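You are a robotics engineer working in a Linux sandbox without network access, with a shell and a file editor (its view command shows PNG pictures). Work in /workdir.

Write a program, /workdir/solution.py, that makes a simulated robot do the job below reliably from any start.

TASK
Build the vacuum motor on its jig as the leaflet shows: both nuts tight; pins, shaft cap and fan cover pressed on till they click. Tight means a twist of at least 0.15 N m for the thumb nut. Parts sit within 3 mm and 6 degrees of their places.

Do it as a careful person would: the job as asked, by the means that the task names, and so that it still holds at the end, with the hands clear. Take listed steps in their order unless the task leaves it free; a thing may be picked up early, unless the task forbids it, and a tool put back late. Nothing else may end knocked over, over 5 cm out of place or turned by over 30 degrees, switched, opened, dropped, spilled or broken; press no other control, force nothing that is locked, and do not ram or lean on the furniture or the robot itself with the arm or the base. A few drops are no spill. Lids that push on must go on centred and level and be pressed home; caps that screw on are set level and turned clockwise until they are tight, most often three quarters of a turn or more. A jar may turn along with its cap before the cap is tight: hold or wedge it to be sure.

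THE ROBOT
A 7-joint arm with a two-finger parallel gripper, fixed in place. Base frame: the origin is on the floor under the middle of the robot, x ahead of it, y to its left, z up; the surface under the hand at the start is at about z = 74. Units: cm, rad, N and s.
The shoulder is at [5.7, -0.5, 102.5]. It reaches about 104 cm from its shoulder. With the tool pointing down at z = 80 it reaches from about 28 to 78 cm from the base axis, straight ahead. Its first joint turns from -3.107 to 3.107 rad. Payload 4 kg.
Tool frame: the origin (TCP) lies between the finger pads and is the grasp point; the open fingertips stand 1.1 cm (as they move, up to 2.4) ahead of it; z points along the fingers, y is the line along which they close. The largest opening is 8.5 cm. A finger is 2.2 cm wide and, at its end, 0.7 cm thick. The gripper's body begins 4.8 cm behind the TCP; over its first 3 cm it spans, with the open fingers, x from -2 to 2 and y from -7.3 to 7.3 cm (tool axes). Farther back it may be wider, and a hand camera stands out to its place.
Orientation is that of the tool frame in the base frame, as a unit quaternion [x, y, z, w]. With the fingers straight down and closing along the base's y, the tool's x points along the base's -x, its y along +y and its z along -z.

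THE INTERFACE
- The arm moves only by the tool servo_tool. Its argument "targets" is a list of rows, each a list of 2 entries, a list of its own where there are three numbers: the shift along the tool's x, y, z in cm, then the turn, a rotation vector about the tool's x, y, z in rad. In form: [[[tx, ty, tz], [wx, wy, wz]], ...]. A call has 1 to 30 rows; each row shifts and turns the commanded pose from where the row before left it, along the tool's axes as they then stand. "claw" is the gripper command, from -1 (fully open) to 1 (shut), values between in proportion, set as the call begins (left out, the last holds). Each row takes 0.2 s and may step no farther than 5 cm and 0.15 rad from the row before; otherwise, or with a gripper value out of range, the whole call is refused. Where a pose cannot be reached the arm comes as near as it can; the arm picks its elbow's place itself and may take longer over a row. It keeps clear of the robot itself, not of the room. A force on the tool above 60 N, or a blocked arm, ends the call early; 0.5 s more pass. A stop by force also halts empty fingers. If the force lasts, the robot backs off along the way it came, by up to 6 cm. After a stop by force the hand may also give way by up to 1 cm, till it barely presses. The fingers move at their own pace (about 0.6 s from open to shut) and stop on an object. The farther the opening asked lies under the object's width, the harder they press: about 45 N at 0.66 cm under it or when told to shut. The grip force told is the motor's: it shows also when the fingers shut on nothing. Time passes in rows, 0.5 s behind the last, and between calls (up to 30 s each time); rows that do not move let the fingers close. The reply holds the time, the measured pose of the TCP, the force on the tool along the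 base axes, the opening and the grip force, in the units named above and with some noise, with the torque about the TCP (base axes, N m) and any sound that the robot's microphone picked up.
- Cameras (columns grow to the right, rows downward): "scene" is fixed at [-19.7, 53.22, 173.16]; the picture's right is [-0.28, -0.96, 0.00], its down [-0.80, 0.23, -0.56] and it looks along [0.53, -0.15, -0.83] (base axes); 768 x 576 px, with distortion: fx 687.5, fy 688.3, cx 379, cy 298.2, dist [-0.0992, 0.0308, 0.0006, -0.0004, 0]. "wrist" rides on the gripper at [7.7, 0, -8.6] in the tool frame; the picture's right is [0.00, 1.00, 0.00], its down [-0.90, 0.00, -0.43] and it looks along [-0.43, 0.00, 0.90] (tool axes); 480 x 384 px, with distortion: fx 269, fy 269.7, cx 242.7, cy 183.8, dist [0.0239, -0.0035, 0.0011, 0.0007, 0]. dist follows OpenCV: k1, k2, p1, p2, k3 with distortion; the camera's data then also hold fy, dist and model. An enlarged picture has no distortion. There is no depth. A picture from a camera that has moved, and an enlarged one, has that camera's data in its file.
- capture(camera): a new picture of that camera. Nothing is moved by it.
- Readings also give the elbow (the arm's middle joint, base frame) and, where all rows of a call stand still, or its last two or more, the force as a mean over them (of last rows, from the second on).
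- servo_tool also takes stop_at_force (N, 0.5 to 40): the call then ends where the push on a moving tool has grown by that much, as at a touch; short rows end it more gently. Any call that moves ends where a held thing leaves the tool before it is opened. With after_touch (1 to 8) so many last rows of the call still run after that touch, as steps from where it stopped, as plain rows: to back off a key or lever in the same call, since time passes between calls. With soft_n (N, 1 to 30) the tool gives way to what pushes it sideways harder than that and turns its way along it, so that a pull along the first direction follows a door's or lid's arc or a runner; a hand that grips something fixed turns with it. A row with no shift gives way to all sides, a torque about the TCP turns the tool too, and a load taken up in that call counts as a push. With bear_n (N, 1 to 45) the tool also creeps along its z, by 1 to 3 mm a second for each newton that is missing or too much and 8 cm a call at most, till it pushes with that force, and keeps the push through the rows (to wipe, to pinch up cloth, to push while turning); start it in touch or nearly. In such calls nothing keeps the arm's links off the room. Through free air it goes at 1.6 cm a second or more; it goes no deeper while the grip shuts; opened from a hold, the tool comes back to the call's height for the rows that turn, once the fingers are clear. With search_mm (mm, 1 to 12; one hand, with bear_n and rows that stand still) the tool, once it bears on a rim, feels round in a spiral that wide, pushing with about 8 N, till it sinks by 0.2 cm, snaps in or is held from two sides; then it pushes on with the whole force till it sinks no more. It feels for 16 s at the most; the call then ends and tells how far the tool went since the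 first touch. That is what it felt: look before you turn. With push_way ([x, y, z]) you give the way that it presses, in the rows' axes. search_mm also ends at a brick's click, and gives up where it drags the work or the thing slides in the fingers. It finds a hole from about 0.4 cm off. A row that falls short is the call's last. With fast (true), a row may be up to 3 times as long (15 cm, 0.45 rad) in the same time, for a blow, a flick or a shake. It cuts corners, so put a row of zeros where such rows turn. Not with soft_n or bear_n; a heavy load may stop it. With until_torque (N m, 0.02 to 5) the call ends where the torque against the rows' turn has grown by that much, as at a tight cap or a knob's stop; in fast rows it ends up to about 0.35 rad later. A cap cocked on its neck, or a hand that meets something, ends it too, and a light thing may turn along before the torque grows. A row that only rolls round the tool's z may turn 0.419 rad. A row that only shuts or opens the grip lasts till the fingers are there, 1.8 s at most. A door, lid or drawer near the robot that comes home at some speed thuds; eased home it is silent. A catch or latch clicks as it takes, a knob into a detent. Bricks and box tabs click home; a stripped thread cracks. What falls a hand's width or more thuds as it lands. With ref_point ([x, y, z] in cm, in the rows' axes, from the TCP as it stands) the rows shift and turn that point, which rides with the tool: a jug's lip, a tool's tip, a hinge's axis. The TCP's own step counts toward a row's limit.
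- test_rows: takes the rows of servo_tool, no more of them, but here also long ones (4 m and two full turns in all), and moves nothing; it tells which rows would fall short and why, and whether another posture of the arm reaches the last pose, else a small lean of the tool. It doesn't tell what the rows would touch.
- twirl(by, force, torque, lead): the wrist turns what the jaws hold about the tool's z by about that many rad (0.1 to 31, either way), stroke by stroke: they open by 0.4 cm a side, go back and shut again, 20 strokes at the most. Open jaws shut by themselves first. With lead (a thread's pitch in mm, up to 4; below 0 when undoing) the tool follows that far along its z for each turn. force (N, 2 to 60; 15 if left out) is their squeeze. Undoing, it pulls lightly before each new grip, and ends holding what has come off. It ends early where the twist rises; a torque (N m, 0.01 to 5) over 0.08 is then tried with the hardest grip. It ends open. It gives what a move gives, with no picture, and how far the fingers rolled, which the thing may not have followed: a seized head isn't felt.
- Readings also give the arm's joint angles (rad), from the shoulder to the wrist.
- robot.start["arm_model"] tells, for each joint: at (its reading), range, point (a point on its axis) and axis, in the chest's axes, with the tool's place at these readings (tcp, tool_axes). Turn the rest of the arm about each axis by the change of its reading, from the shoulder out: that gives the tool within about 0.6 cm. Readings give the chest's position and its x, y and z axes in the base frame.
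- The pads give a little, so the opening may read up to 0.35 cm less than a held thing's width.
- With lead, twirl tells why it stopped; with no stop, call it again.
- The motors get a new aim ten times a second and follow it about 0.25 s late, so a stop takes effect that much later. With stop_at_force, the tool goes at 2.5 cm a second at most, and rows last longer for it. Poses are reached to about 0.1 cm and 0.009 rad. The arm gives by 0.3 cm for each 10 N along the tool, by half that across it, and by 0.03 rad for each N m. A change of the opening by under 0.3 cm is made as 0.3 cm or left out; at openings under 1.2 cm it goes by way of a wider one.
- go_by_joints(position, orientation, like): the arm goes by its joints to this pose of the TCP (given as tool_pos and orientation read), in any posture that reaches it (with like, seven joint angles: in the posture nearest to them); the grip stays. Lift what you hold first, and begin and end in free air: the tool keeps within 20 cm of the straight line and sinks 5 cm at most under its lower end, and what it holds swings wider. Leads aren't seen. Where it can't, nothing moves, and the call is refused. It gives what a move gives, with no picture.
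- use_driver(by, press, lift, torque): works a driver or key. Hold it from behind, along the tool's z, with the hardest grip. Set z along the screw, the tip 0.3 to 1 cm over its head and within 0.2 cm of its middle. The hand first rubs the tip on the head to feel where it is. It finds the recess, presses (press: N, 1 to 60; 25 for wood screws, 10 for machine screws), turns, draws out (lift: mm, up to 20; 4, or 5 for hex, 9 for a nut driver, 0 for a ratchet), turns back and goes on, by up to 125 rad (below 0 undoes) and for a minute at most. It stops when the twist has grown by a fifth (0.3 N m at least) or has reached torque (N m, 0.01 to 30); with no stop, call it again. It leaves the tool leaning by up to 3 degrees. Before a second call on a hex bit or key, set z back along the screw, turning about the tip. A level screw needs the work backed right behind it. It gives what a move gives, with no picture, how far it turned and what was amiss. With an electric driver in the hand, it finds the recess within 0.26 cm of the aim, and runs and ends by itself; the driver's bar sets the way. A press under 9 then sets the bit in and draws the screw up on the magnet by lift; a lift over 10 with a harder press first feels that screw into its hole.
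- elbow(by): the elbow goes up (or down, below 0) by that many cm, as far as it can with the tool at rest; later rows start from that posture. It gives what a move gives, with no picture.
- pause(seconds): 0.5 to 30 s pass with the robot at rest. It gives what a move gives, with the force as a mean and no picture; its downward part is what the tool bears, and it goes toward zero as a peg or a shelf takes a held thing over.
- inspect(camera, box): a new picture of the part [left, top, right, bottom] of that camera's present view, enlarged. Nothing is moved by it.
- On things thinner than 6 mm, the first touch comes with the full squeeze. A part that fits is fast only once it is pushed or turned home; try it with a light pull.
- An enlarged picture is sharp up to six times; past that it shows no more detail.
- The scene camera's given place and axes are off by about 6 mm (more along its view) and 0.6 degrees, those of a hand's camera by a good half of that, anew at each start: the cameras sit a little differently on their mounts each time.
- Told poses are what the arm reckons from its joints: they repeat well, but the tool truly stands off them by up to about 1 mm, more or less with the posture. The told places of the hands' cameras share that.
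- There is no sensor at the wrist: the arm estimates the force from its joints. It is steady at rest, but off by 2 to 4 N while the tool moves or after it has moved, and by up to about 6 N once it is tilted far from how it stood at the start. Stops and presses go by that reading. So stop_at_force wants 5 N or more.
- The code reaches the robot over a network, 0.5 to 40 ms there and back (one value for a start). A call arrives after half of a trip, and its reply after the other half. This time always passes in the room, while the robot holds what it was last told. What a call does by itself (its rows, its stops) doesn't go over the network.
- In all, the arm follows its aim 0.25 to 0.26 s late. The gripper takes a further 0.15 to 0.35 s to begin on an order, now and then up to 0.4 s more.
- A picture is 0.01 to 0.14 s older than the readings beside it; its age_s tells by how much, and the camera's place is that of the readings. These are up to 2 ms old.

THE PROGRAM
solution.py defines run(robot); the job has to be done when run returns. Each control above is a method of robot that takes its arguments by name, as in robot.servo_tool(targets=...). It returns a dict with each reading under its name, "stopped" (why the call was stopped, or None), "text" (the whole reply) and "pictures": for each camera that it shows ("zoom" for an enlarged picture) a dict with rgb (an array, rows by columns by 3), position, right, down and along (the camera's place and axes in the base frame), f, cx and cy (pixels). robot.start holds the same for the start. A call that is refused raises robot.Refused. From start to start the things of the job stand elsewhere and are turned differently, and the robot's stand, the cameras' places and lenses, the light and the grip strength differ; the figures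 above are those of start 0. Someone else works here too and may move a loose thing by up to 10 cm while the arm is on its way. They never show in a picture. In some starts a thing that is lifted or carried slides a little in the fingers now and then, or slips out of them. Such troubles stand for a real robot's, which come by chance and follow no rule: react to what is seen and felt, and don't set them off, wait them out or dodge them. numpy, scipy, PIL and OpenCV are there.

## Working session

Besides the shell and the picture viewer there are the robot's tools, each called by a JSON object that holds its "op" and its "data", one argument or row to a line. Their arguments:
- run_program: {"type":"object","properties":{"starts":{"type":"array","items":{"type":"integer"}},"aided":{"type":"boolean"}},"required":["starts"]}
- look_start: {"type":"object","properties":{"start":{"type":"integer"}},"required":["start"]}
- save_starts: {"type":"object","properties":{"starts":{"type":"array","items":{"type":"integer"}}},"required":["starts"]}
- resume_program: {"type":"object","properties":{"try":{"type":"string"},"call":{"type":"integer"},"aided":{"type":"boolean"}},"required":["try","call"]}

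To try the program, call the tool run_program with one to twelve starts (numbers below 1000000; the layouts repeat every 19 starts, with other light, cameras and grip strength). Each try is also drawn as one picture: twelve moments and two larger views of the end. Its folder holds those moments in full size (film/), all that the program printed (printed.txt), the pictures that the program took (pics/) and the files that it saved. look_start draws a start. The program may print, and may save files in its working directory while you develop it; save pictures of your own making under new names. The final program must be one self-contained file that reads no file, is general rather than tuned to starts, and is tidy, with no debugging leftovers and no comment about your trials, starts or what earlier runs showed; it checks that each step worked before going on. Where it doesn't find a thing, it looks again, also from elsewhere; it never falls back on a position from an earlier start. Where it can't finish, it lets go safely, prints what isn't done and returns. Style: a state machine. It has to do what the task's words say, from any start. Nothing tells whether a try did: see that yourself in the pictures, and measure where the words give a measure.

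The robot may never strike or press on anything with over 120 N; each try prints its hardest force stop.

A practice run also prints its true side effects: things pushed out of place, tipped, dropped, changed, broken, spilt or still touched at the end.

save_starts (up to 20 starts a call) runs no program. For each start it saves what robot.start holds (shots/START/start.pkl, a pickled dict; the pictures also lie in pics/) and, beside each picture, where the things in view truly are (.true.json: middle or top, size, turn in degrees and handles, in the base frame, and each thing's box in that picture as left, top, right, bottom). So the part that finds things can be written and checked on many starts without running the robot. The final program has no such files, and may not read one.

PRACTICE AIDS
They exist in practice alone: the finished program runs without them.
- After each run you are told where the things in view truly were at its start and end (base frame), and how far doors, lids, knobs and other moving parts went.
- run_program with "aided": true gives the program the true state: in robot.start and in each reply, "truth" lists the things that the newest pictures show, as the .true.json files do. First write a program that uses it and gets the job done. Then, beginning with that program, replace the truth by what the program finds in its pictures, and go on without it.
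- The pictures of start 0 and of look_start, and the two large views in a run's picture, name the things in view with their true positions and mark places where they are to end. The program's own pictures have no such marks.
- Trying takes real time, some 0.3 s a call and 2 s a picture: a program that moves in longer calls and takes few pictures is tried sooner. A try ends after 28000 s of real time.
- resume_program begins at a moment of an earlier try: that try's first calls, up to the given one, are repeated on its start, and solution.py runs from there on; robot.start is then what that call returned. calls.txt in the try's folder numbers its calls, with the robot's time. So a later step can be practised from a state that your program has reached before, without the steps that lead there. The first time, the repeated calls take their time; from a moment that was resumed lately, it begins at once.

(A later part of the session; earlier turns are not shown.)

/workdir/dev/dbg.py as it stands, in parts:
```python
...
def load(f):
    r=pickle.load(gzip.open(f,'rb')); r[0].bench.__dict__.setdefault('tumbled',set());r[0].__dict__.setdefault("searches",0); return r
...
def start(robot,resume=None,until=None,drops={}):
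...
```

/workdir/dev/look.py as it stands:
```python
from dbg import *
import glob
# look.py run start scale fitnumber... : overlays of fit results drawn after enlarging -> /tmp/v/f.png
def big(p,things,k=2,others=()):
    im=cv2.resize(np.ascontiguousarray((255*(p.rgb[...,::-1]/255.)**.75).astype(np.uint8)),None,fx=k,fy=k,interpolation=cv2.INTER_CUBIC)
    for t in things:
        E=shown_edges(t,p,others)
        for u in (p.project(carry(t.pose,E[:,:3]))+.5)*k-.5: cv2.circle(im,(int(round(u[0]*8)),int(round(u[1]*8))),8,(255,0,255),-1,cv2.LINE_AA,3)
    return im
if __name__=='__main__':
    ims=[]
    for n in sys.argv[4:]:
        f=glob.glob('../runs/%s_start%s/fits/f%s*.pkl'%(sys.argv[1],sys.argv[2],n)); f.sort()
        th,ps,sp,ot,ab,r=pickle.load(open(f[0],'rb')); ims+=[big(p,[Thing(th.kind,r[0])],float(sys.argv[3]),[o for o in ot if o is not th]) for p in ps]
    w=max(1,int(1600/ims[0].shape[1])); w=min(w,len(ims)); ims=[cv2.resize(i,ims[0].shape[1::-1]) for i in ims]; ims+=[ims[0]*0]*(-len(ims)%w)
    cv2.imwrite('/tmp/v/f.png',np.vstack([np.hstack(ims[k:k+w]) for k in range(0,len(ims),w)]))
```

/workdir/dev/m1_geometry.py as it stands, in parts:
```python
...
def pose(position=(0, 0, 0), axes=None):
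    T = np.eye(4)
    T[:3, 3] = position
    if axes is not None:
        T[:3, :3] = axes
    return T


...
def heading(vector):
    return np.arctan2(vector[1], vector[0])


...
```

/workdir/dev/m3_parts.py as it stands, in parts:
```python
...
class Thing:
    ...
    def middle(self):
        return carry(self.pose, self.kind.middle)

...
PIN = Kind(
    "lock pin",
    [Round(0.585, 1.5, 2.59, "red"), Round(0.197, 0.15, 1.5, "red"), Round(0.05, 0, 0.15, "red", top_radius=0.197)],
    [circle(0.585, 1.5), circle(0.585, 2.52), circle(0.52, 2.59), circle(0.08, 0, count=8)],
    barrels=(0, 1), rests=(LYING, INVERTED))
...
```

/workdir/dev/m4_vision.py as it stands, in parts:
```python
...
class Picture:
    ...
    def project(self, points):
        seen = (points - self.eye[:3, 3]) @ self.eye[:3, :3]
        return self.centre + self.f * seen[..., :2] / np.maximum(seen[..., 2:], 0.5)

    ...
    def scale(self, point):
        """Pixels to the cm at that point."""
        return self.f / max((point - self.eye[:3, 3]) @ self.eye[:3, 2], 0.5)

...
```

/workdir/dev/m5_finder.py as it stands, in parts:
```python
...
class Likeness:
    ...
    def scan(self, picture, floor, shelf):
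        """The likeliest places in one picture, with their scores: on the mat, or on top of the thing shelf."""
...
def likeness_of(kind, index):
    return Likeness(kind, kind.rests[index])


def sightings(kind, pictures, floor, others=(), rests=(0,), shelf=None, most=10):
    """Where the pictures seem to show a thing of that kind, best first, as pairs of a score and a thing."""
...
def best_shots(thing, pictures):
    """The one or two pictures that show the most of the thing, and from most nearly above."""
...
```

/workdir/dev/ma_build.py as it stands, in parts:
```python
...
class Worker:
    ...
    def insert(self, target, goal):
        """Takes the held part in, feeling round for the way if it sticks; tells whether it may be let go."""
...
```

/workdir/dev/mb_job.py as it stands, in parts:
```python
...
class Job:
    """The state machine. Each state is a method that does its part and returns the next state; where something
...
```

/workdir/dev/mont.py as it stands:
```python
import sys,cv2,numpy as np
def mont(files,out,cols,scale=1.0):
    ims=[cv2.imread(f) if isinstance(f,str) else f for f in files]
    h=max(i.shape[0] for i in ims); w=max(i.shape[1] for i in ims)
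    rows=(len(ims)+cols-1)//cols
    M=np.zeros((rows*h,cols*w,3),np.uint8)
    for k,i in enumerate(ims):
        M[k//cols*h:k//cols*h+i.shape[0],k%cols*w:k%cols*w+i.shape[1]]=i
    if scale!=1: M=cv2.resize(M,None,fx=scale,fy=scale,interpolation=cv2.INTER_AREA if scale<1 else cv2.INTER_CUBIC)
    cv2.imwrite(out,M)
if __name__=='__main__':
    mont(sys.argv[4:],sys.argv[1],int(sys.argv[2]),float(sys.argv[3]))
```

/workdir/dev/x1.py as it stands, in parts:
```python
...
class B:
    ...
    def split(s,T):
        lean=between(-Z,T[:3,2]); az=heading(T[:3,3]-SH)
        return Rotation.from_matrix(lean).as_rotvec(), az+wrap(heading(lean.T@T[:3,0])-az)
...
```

```bash
cd /workdir; cat dev/pp.py; ls runs/047_start104/pics | wc -l; sed -n 1,75p runs/047_start104/calls.txt | cut -c1-70 | awk '{printf "%s; ", $0} END {print ""}' | cut -c1-2500
```

```text
"""pp.py RUN_DIR FIRST LAST [cols scale]: montage of the pictures taken by these calls"""
import sys,glob,cv2,json,numpy as np
from mont import mont
d='/workdir/runs/'+sys.argv[1]; a,b=int(sys.argv[2]),int(sys.argv[3])
calls=[int(l.split()[0]) for l in open(d+'/calls.txt') if l.split() and l.split()[-1]=='inspect']
pics=sorted(glob.glob(d+'/pics/*_zoom.png'),key=lambda f:int(f.split('/')[-1].split('_')[0])); print(len(calls),len(pics))
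ims=[]
for c,f in zip(calls,pics):
    if a<=c<=b:
        im=cv2.resize(cv2.imread(f),(480,384)); j=json.load(open(f[:-3]+'json')); print(c,np.round(j['position'],1))
        cv2.putText(im,str(c),(5,25),0,.9,(0,255,255),2); ims.append(im)
mont(ims,'/tmp/v/f.png',int(sys.argv[4]) if len(sys.argv)>4 else 4,float(sys.argv[5]) if len(sys.argv)>5 else .6)
126
1 0.0 s inspect; 2 6.1 s go_by_joints; 3 10.4 s go_by_joints; 4 10.4 s inspect; 5 10.5 s inspect; 6 12.9 s go_by_joints; 7 12.9 s inspect; 8 13.0 s inspect; 9 14.5 s servo_tool; 10 14.5 s inspect; 11 14.5 s inspect; 12 16.2 s servo_tool; 13 16.2 s inspect; 14 16.2 s inspect; 15 17.9 s servo_tool; 16 18.0 s inspect; 17 18.0 s inspect; 18 19.3 s servo_tool; 19 19.3 s inspect; 20 19.3 s inspect; 21 21.6 s go_by_joints; 22 21.6 s inspect; 23 21.6 s inspect; 24 24.1 s go_by_joints; 25 24.1 s inspect; 26 24.1 s inspect; 27 25.6 s servo_tool; 28 25.6 s inspect; 29 25.6 s inspect; 30 42.3 s servo_tool; 31 46.4 s servo_tool; 32 46.4 s inspect; 33 46.4 s inspect; 34 48.7 s go_by_joints; 35 50.8 s go_by_joints; 36 50.8 s inspect; 37 58.1 s go_by_joints; 38 58.1 s inspect; 39 61.4 s go_by_joints; 40 61.4 s inspect; 41 61.4 s inspect; 42 64.5 s servo_tool; 43 64.5 s inspect; 44 67.4 s go_by_joints; 45 67.4 s inspect; 46 67.4 s inspect; 47 100.7 s servo_tool; 48 100.8 s inspect; 49 104.9 s go_by_joints; 50 108.7 s go_by_joints; 51 108.7 s inspect; 52 112.1 s servo_tool; 53 112.1 s inspect; 54 112.1 s inspect; 55 122.7 s go_by_joints; 56 122.7 s inspect; 57 122.8 s inspect; 58 128.0 s servo_tool; 59 128.0 s inspect; 60 129.7 s servo_tool; 61 132.9 s servo_tool; 62 132.9 s inspect; 63 134.8 s servo_tool; 64 136.3 s servo_tool; 65 137.4 s servo_tool; 66 137.4 s inspect; 67 138.6 s servo_tool; 68 141.2 s servo_tool; 69 141.2 s inspect;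 70 141.4 s inspect; 71 142.6 s servo_tool; 72 143.7 s servo_tool; 73 145.4 s servo_tool; 74 146.9 s servo_tool; 75 163.6 s servo_tool; 
```

View /workdir/runs/047_start104/film.png

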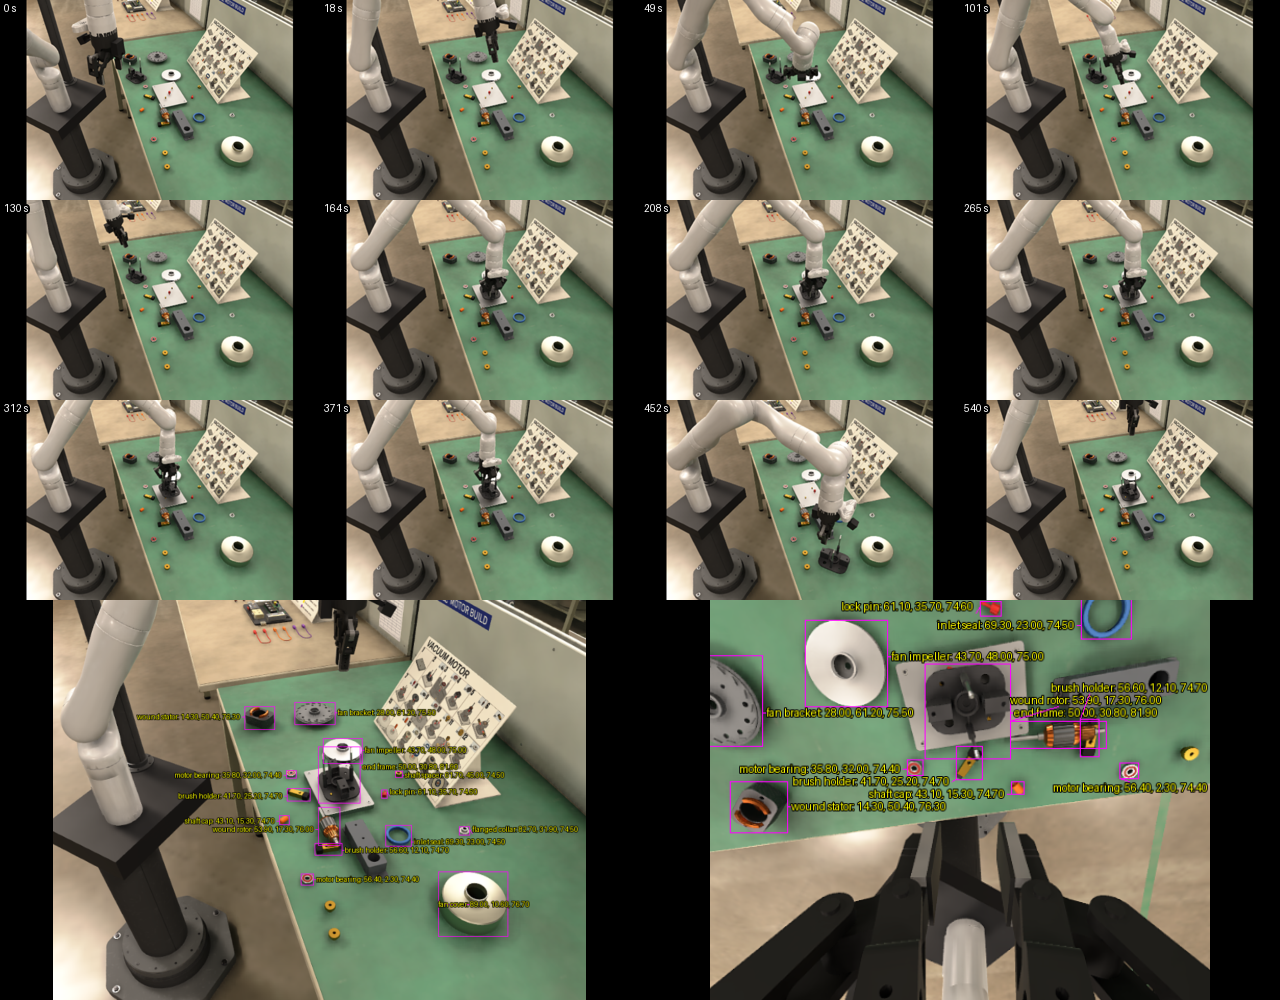

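```bash
cd /workdir/dev; ./py pp.py 047_start104 44 59 3 1.0
```

```text
61 61
45 [ 50.2  30.8 104.4]
46 [ 50.2  30.8 104.4]
48 [50.6 32.  96.6]
51 [40.8 32.8 94. ]
53 [ 50.7  31.8 112. ]
54 [ 50.7  31.8 112. ]
56 [ 54.6  25.4 111.1]
57 [ 54.6  25.4 111.1]
59 [ 26.4  37.2 108. ]
```

View /tmp/v/f.png

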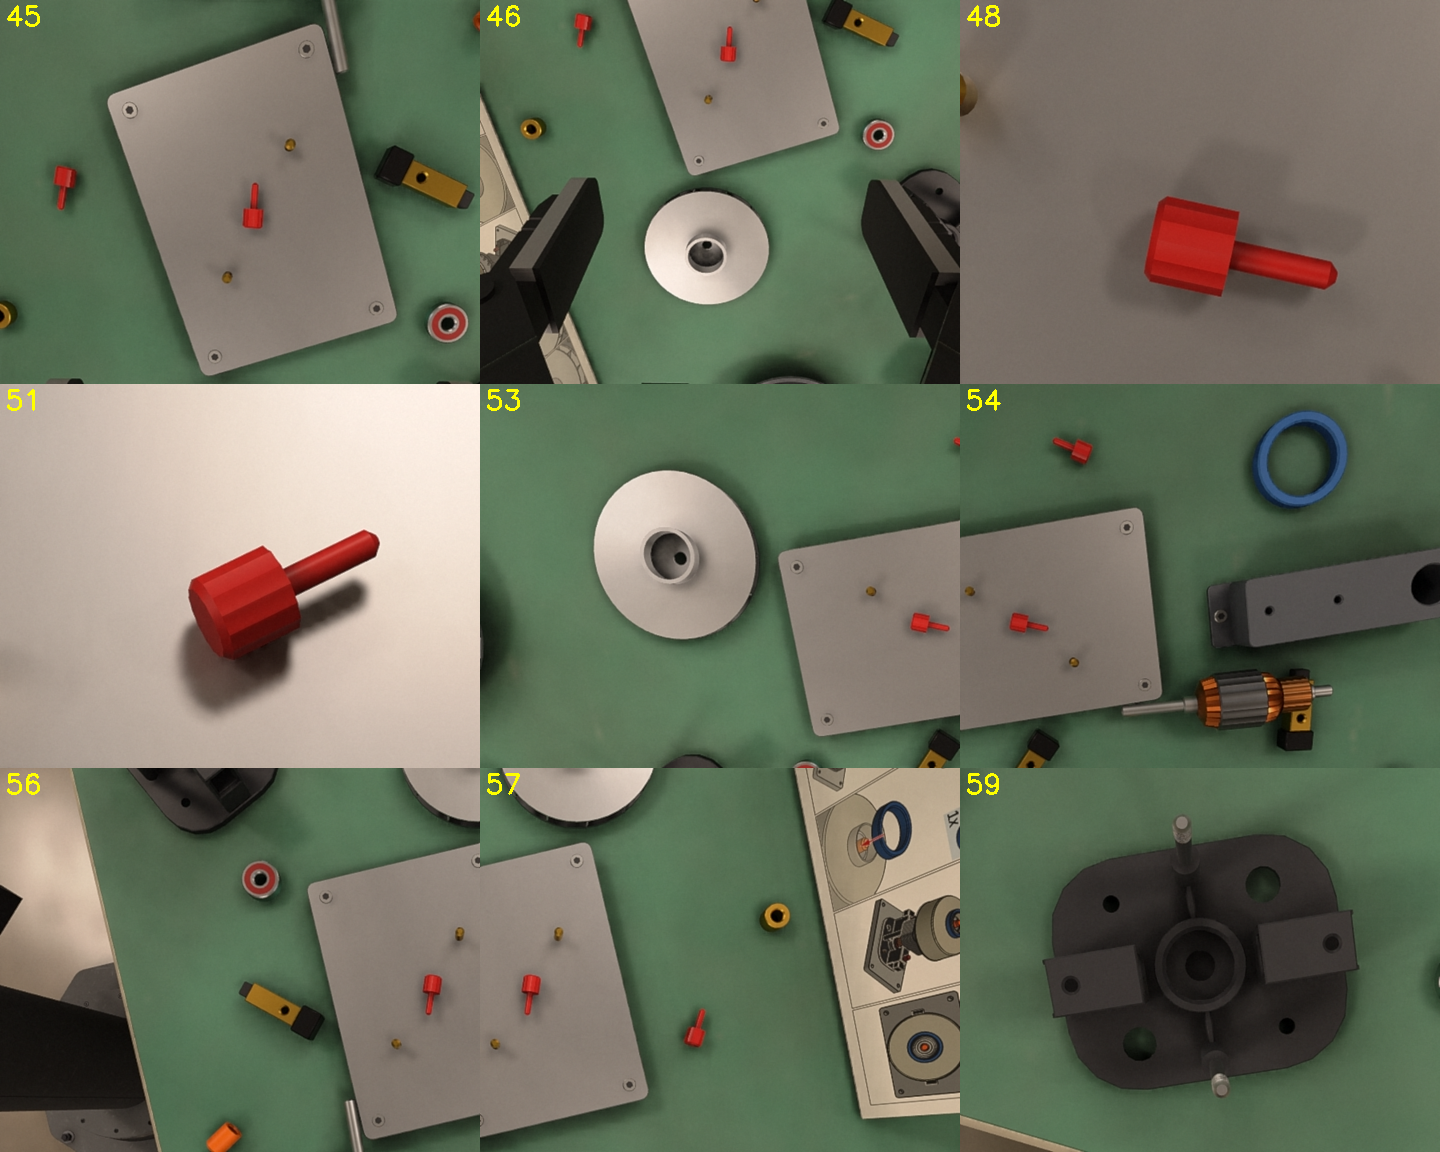

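```bash
cd /workdir/dev; cat > ../solution.py <<'EOT'
import sys; sys.path.insert(0,'/workdir/dev')
import dbg
def run(robot):
    g=dbg.Job.grasp
    def grasp(job): return None
    dbg.Job.grasp=grasp
    dbg.start(robot)
EOT
```

```text
(no output)
```

{"op": "run_program", "data": {
  "starts": [104]
}}

```text
start 104: the program ran to its end; ended at 104 s after 48 calls; force stops 0; side effects: none; picture: runs/048_start104/film.png
truly, at the start (base frame, cm): end frame middle [26.5, 37.6, 79.8], turned -19.0 degrees; wound stator middle [14.3, 50.4, 76.3], turned 85.0 degrees; wound rotor middle [53.9, 17.3, 76.0], turned -137.0 degrees; fan bracket middle [28.0, 61.2, 75.5], turned -99.0 degrees; shaft spacer middle [61.7, 45.0, 74.5], turned -91.0 degrees; fan impeller middle [43.7, 48.0, 75.0], turned -179.0 degrees; flanged collar middle [82.7, 31.9, 74.5], turned -86.0 degrees; inlet seal middle [69.3, 23.0, 74.5], turned 65.0 degrees; motor bearing middle [35.8, 32.0, 74.4], turned 164.0 degrees; brush holder middle [56.6, 12.1, 74.7], turned -142.0 degrees; motor bearing middle [56.4, 2.3, 74.4], turned 109.0 degrees; brush holder middle [41.7, 25.2, 74.7], turned 3.0 degrees; shaft cap middle [43.1, 15.3, 74.7], turned 76.0 degrees; fan cover middle [89.0, 10.6, 76.7], turned 12.0 degrees; lock pin middle [50.3, 31.2, 76.0], turned -66.0 degrees; lock pin middle [61.1, 35.7, 74.6], turned 104.0 degrees
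truly, at the end (base frame, cm): end frame middle [26.5, 37.6, 79.8], turned -19.0 degrees; wound stator middle [14.3, 50.4, 76.3], turned 85.0 degrees; wound rotor middle [53.9, 17.3, 76.0], turned -137.0 degrees; fan bracket middle [28.0, 61.2, 75.5], turned -99.0 degrees; shaft spacer middle [61.7, 45.0, 74.5], turned -91.0 degrees; fan impeller middle [43.7, 48.0, 75.0], turned -179.0 degrees; flanged collar middle [82.7, 31.9, 74.5], turned -86.0 degrees; inlet seal middle [69.3, 23.0, 74.5], turned 65.0 degrees; motor bearing middle [35.8, 32.0, 74.4], turned 164.0 degrees; brush holder middle [56.6, 12.1, 74.7], turned -142.0 degrees; motor bearing middle [56.4, 2.3, 74.4], turned 109.0 degrees; brush holder middle [41.7, 25.2, 74.7], turned 3.0 degrees; shaft cap middle [43.1, 15.3, 74.7], turned 76.0 degrees; fan cover middle [89.0, 10.6, 76.7], turned 12.0 degrees; lock pin middle [50.3, 31.2, 76.0], turned -66.0 degrees; lock pin middle [61.1, 35.7, 74.6], turned 104.0 degrees
```

```bash
cd /workdir; grep -av "^#" runs/048_start104/log.txt | cut -c1-330; cd dev; cat > _t.py <<'EOF'
from dbg import *
import glob
job,n,name=load(sorted(glob.glob('../runs/048_start104/states/*choose*'))[0])
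b=job.bench
for t in b.loose: print(t.kind.name,t.middle.round(1),round(b.merits.get(t,0),2))
print(b.missing)
EOF
./py _t.py
```

```text
CWD /workdir/runs/048_start104
STATE survey #0 [end frame] None 
FOUND [('fan bracket', [28.1, 60.8, 75.3], np.float64(1.0)), ('impeller', [43.8, 47.7, 74.9], np.float64(1.0)), ('fan cover', [89.1, 10.2, 76.6], np.float64(1.0)), ('end frame', [26.5, 37.3, 79.7], np.float64(1.0))] missing [] cpu 54.9
SURVEY jig [49.887 31.241 73.889] yaw 135.3 tilt 0.1 err [-0.286  0.059  0.309 -0.001 -0.005 -0.01 ] missing [] way ['lock pin'] leaf [59.745 56.769 74.011] yaw -45.1 tilt 60.0 cpu 101.4
STATE choose #46 [end frame] None 
STATE locate #46 [end frame] lock pin 
FIT f0048_001 recognise lock pin step [-0.014  0.115 -0.     0.    -0.     0.077] borne 0.36 [51.818 32.581 75.974] yaw 28.5 tilt 90.0
FIT f0048_002 recognise lock pin step [ 0.037  0.042 -0.001  0.    -0.     0.04 ] borne 0.34 [48.143 30.827 75.974] yaw -155.4 tilt 90.0
STATE plan #48 [end frame] lock pin 
PLAN lock pin -> mat cost 7.25 w 1.17 tilts 0 0 [50.7 32.  76. ] [64.3  4.4 74.5] cpu 70.6
STATE grasp #48 [end frame] lock pin 
SAY Not done: end frame, lower bearing, stator, rotor, first brush holder, second brush holder, first lock pin, second lock pin, fan bracket, upper bearing, first thumb nut, second thumb nut, spacer, impeller, collar, shaft cap, fan cover, inlet seal
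fan bracket [28.1 60.8 75.3] 0
impeller [43.8 47.7 74.9] 0
fan cover [89.1 10.2 76.6] 0
end frame [26.5 37.3 79.7] 0
stator [14.5 50.  76.2] 0
rotor [53.7 17.2 75.9] 0
inlet seal [69.3 22.7 74.3] 0
brush holder [41.7 24.9 74.6] 1.05
thumb nut [63.7 -2.5 74.7] 1.04
thumb nut [67.2 -7.8 74.7] 1.0
bearing [35.9 31.8 74.3] 1.0
brush holder [56.6 11.8 74.6] 0.9
bearing [56.5  2.  74.3] 0.85
spacer [61.7 44.7 74.4] 0.77
shaft cap [43.1 15.1 74.6] 0.72
collar [82.7 31.4 74.3] 0.65
lock pin [61.1 35.4 74.5] 0.53
lock pin [50.7 31.9 76. ] 0.34
[]
```

```bash
cd /workdir/dev; cat > _t.py <<'EOF'
from dbg import *
import glob
from look import big
P,things,missing,floor=pickle.load(open(glob.glob('../runs/048_start104/fits/find*')[0],'rb'))
jig=things[0]; L=likeness_of(PIN,0)
g=[(s,pl,k) for k,p in enumerate(P) for s,pl in L.scan(p,jig.pose[2,3]+1.5,jig)]
g.sort(key=lambda a:-a[0])
for s,pl,k in g[:14]: print(k,round(s,3),pl[:2,3].round(1),round(np.degrees(heading(pl[:3,0]))))
r=sightings(PIN,P,jig.pose[2,3]+1.5,things,(0,),jig)
for s,t in r: print(round(s,2),t.middle.round(2),np.degrees(heading(t.pose[:3,2])).round())
t=r[0][1]; sh=best_shots(t,P); print([P.index(p) for p in sh])
ims=[]
for p in sh:
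    u=p.project(t.middle).astype(int); im=big(p,[t],8); ims.append(im[max(u[1]-40,0)*8:(u[1]+40)*8,max(u[0]-40,0)*8:(u[0]+40)*8]); print(u,p.scale(t.middle))
ims=[cv2.resize(i,(640,640)) for i in ims]
cv2.imwrite('/tmp/v/f.png',np.hstack(ims))
EOF
./py _t.py; grep -ah "FIT.*recognise" ../runs/04[06]_start*/log.txt ../runs/039_start*/log.txt | python -c "
import sys,re,collections,numpy as np
D=collections.defaultdict(dict)
for i,l in enumerate(sys.stdin):
    m=re.match(r'FIT (f\d+)_(\d+) recognise (.*) step.*borne ([\d.]+)',l); k=m.group(3); key=(m.group(1),i//40)
    D[k][key]=max(D[k].get(key,0),float(m.group(4)))
for k,v in D.items(): print(k,len(v),np.sort(list(v.values()))[:14].round(2).tolist(),'median',np.median(list(v.values())))
"
```

```text
5 0.647 [50.2 30.9] 120
7 0.606 [50.4 30.7] 107
4 0.603 [50.4 30.9] 120
7 0.597 [50.4 30.9] 120
5 0.595 [50.2 30.9] 107
7 0.58 [50.4 30.7] 120
7 0.555 [50.2 30.7] 107
4 0.547 [50.4 31.1] 120
7 0.537 [50.2 30.7] 120
7 0.521 [50.4 30.9] 107
5 0.5 [50.2 31.1] 120
7 0.493 [50.2 30.9] 120
5 0.463 [50.  30.9] 107
4 0.462 [50.2 31.1] 120
0.47 [50.35 30.83 75.98] 110.0
0.46 [50.37 30.85 75.97] 120.0
0.45 [50.37 30.84 75.97] 120.0
0.32 [50.67 31.88 75.97] -158.0
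0.31 [49.34 31.32 75.97] 23.0
0.3 [49.76 32.22 75.97] -67.0
0.23 [49.3  31.51 75.97] 11.0
0.19 [50.63 32.04 75.97] -133.0
0.1 [51.1  30.45 75.98] -176.0
0.08 [49.99 30.86 75.97] -67.0
[4, 7]
[231 178] 13.6368749467042
[283 322] 12.908716553552924Traceback (most recent call last):
  File "<string>", line 5, in <module>
    m=re.match(r'FIT (f\d+)_(\d+) recognise (.*) step.*borne ([\d.]+)',l); k=m.group(3); key=(m.group(1),i//40)
                                                                             ^^^^^^^
AttributeError: 'NoneType' object has no attribute 'group'
```

View /tmp/v/f.png

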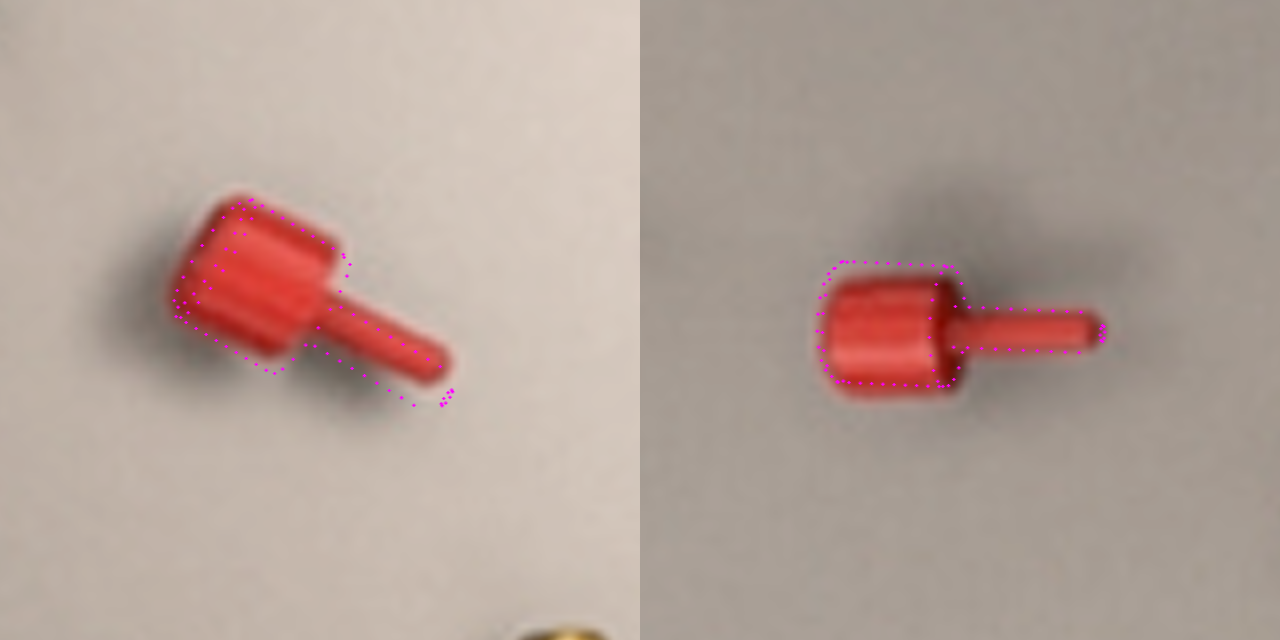

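```bash
cd /workdir/dev; grep -ah "^FIT\|^STATE" ../runs/04[06]_start*/log.txt ../runs/039_start*/log.txt | python -c "
import sys,re,collections,numpy as np
D=collections.defaultdict(list); cur=None
for l in sys.stdin:
    if l.startswith('STATE'):
        if cur: D[cur[0]].append((cur[1],l.split()[1][0]))
        cur=None; continue
    m=re.match(r'FIT (f\d+)_(\d+) recognise (.*) step.*borne (-?[\d.]+)',l)
    if m: cur=(m.group(3),max(float(m.group(4)),cur[1] if cur else 0))
for k,v in D.items(): print(k,len(v),' '.join('%.2f%s'%a for a in sorted(v)[:16]),'median',np.median([a for a,_ in v]))
"
```

```text
collar 28 0.00s 0.00s 0.05s 0.08p 0.08p 0.08s 0.11p 0.13s 0.20p 0.24p 0.30s 0.74p 0.75p 0.76p 0.76p 0.76p median 0.76
rotor 28 0.26s 0.42p 0.43p 0.43p 0.44p 0.45p 0.46p 0.46p 0.47p 0.47p 0.48p 0.48p 0.48p 0.48p 0.48p 0.49p median 0.48
end frame 19 0.25p 0.63p 0.64p 0.66p 0.66p 0.66p 0.67p 0.67p 0.67p 0.68p 0.68p 0.68p 0.69p 0.69p 0.69p 0.69p median 0.68
bearing 43 0.00s 0.07s 0.44p 0.71p 0.77p 0.79p 0.80p 0.80p 0.80p 0.80p 0.81p 0.81p 0.81p 0.82p 0.82p 0.82p median 0.83
stator 27 0.25s 0.26s 0.26s 0.27p 0.27s 0.58p 0.60p 0.62p 0.63p 0.63p 0.63p 0.64p 0.65p 0.65p 0.65p 0.67p median 0.65
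brush holder 60 0.00s 0.00s 0.00s 0.14p 0.48p 0.55p 0.86p 0.86p 0.86p 0.86p 0.87p 0.87p 0.87p 0.88p 0.88p 0.88p median 0.9
lock pin 56 0.00s 0.06s 0.62p 0.70p 0.73p 0.73p 0.74p 0.74p 0.74p 0.75p 0.75p 0.75p 0.75p 0.76p 0.76p 0.76p median 0.77
fan bracket 21 0.04s 0.84p 0.86p 0.86p 0.86p 0.88p 0.88p 0.88p 0.89p 0.89p 0.89p 0.89p 0.89p 0.90p 0.90p 0.90p median 0.89
thumb nut 43 0.30p 0.41p 0.53p 0.61p 0.78p 0.78p 0.78p 0.79p 0.80p 0.80p 0.80p 0.80p 0.81p 0.81p 0.81p 0.82p median 0.82
spacer 20 0.00s 0.69p 0.85p 0.87p 0.88p 0.88p 0.89p 0.89p 0.89p 0.90p 0.90p 0.90p 0.90p 0.90p 0.90p 0.90p median 0.9
impeller 16 0.76p 0.77p 0.77p 0.77p 0.77p 0.77p 0.78p 0.78p 0.78p 0.79p 0.79p 0.79p 0.80p 0.81p 0.81p 0.81p median 0.78
shaft cap 37 0.62p 0.65p 0.66p 0.67p 0.68p 0.68p 0.68p 0.68p 0.69p 0.69p 0.69p 0.70p 0.70p 0.71p 0.71p 0.71p median 0.72
fan cover 24 0.03s 0.39p 0.60p 0.69p 0.71p 0.76p 0.77p 0.78p 0.78p 0.78p 0.79p 0.79p 0.79p 0.80p 0.80p 0.87p median 0.79
inlet seal 14 0.76p 0.77p 0.78p 0.78p 0.78p 0.79p 0.79p 0.79p 0.80p 0.80p 0.80p 0.81p 0.82p 0.82p median 0.79
```

```bash
cd /workdir; ls dev; wc -l dev/m*.py
```

```text
__pycache__
_e.py
_t.py
_t2.py
benches
build.py
cal2.py
calib0.py
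dbg.py
delta0.npy
dry.py
dry2.py
ed.py
fake.py
final_047.py
leaf.py
lg.sh
look.py
m1_geometry.py
m2_shapes.py
m3_parts.py
m4_vision.py
m5_finder.py
m6_hand.py
m7_arm.py
m8_bench.py
m9_plan.py
ma_build.py
mb_job.py
meas.py
meas2.py
meas3.py
meas4.py
mkb.py
mont.py
old_m9.py
old_ma.py
old_vision.py
pp.py
py
sm.py
sv.py
t1.py
tf.py
tf2.py
th.py
tl.py
top.py
tp.py
tp2.py
tp3.py
use.sh
util.py
x0.py
x1.py
   101 dev/m1_geometry.py
   101 dev/m2_shapes.py
   218 dev/m3_parts.py
   242 dev/m4_vision.py
   234 dev/m5_finder.py
   141 dev/m6_hand.py
   145 dev/m7_arm.py
   251 dev/m8_bench.py
   265 dev/m9_plan.py
   271 dev/ma_build.py
   393 dev/mb_job.py
    37 dev/meas.py
    61 dev/meas2.py
    24 dev/meas3.py
    20 dev/meas4.py
     7 dev/mkb.py
    12 dev/mont.py
  2523 total
```

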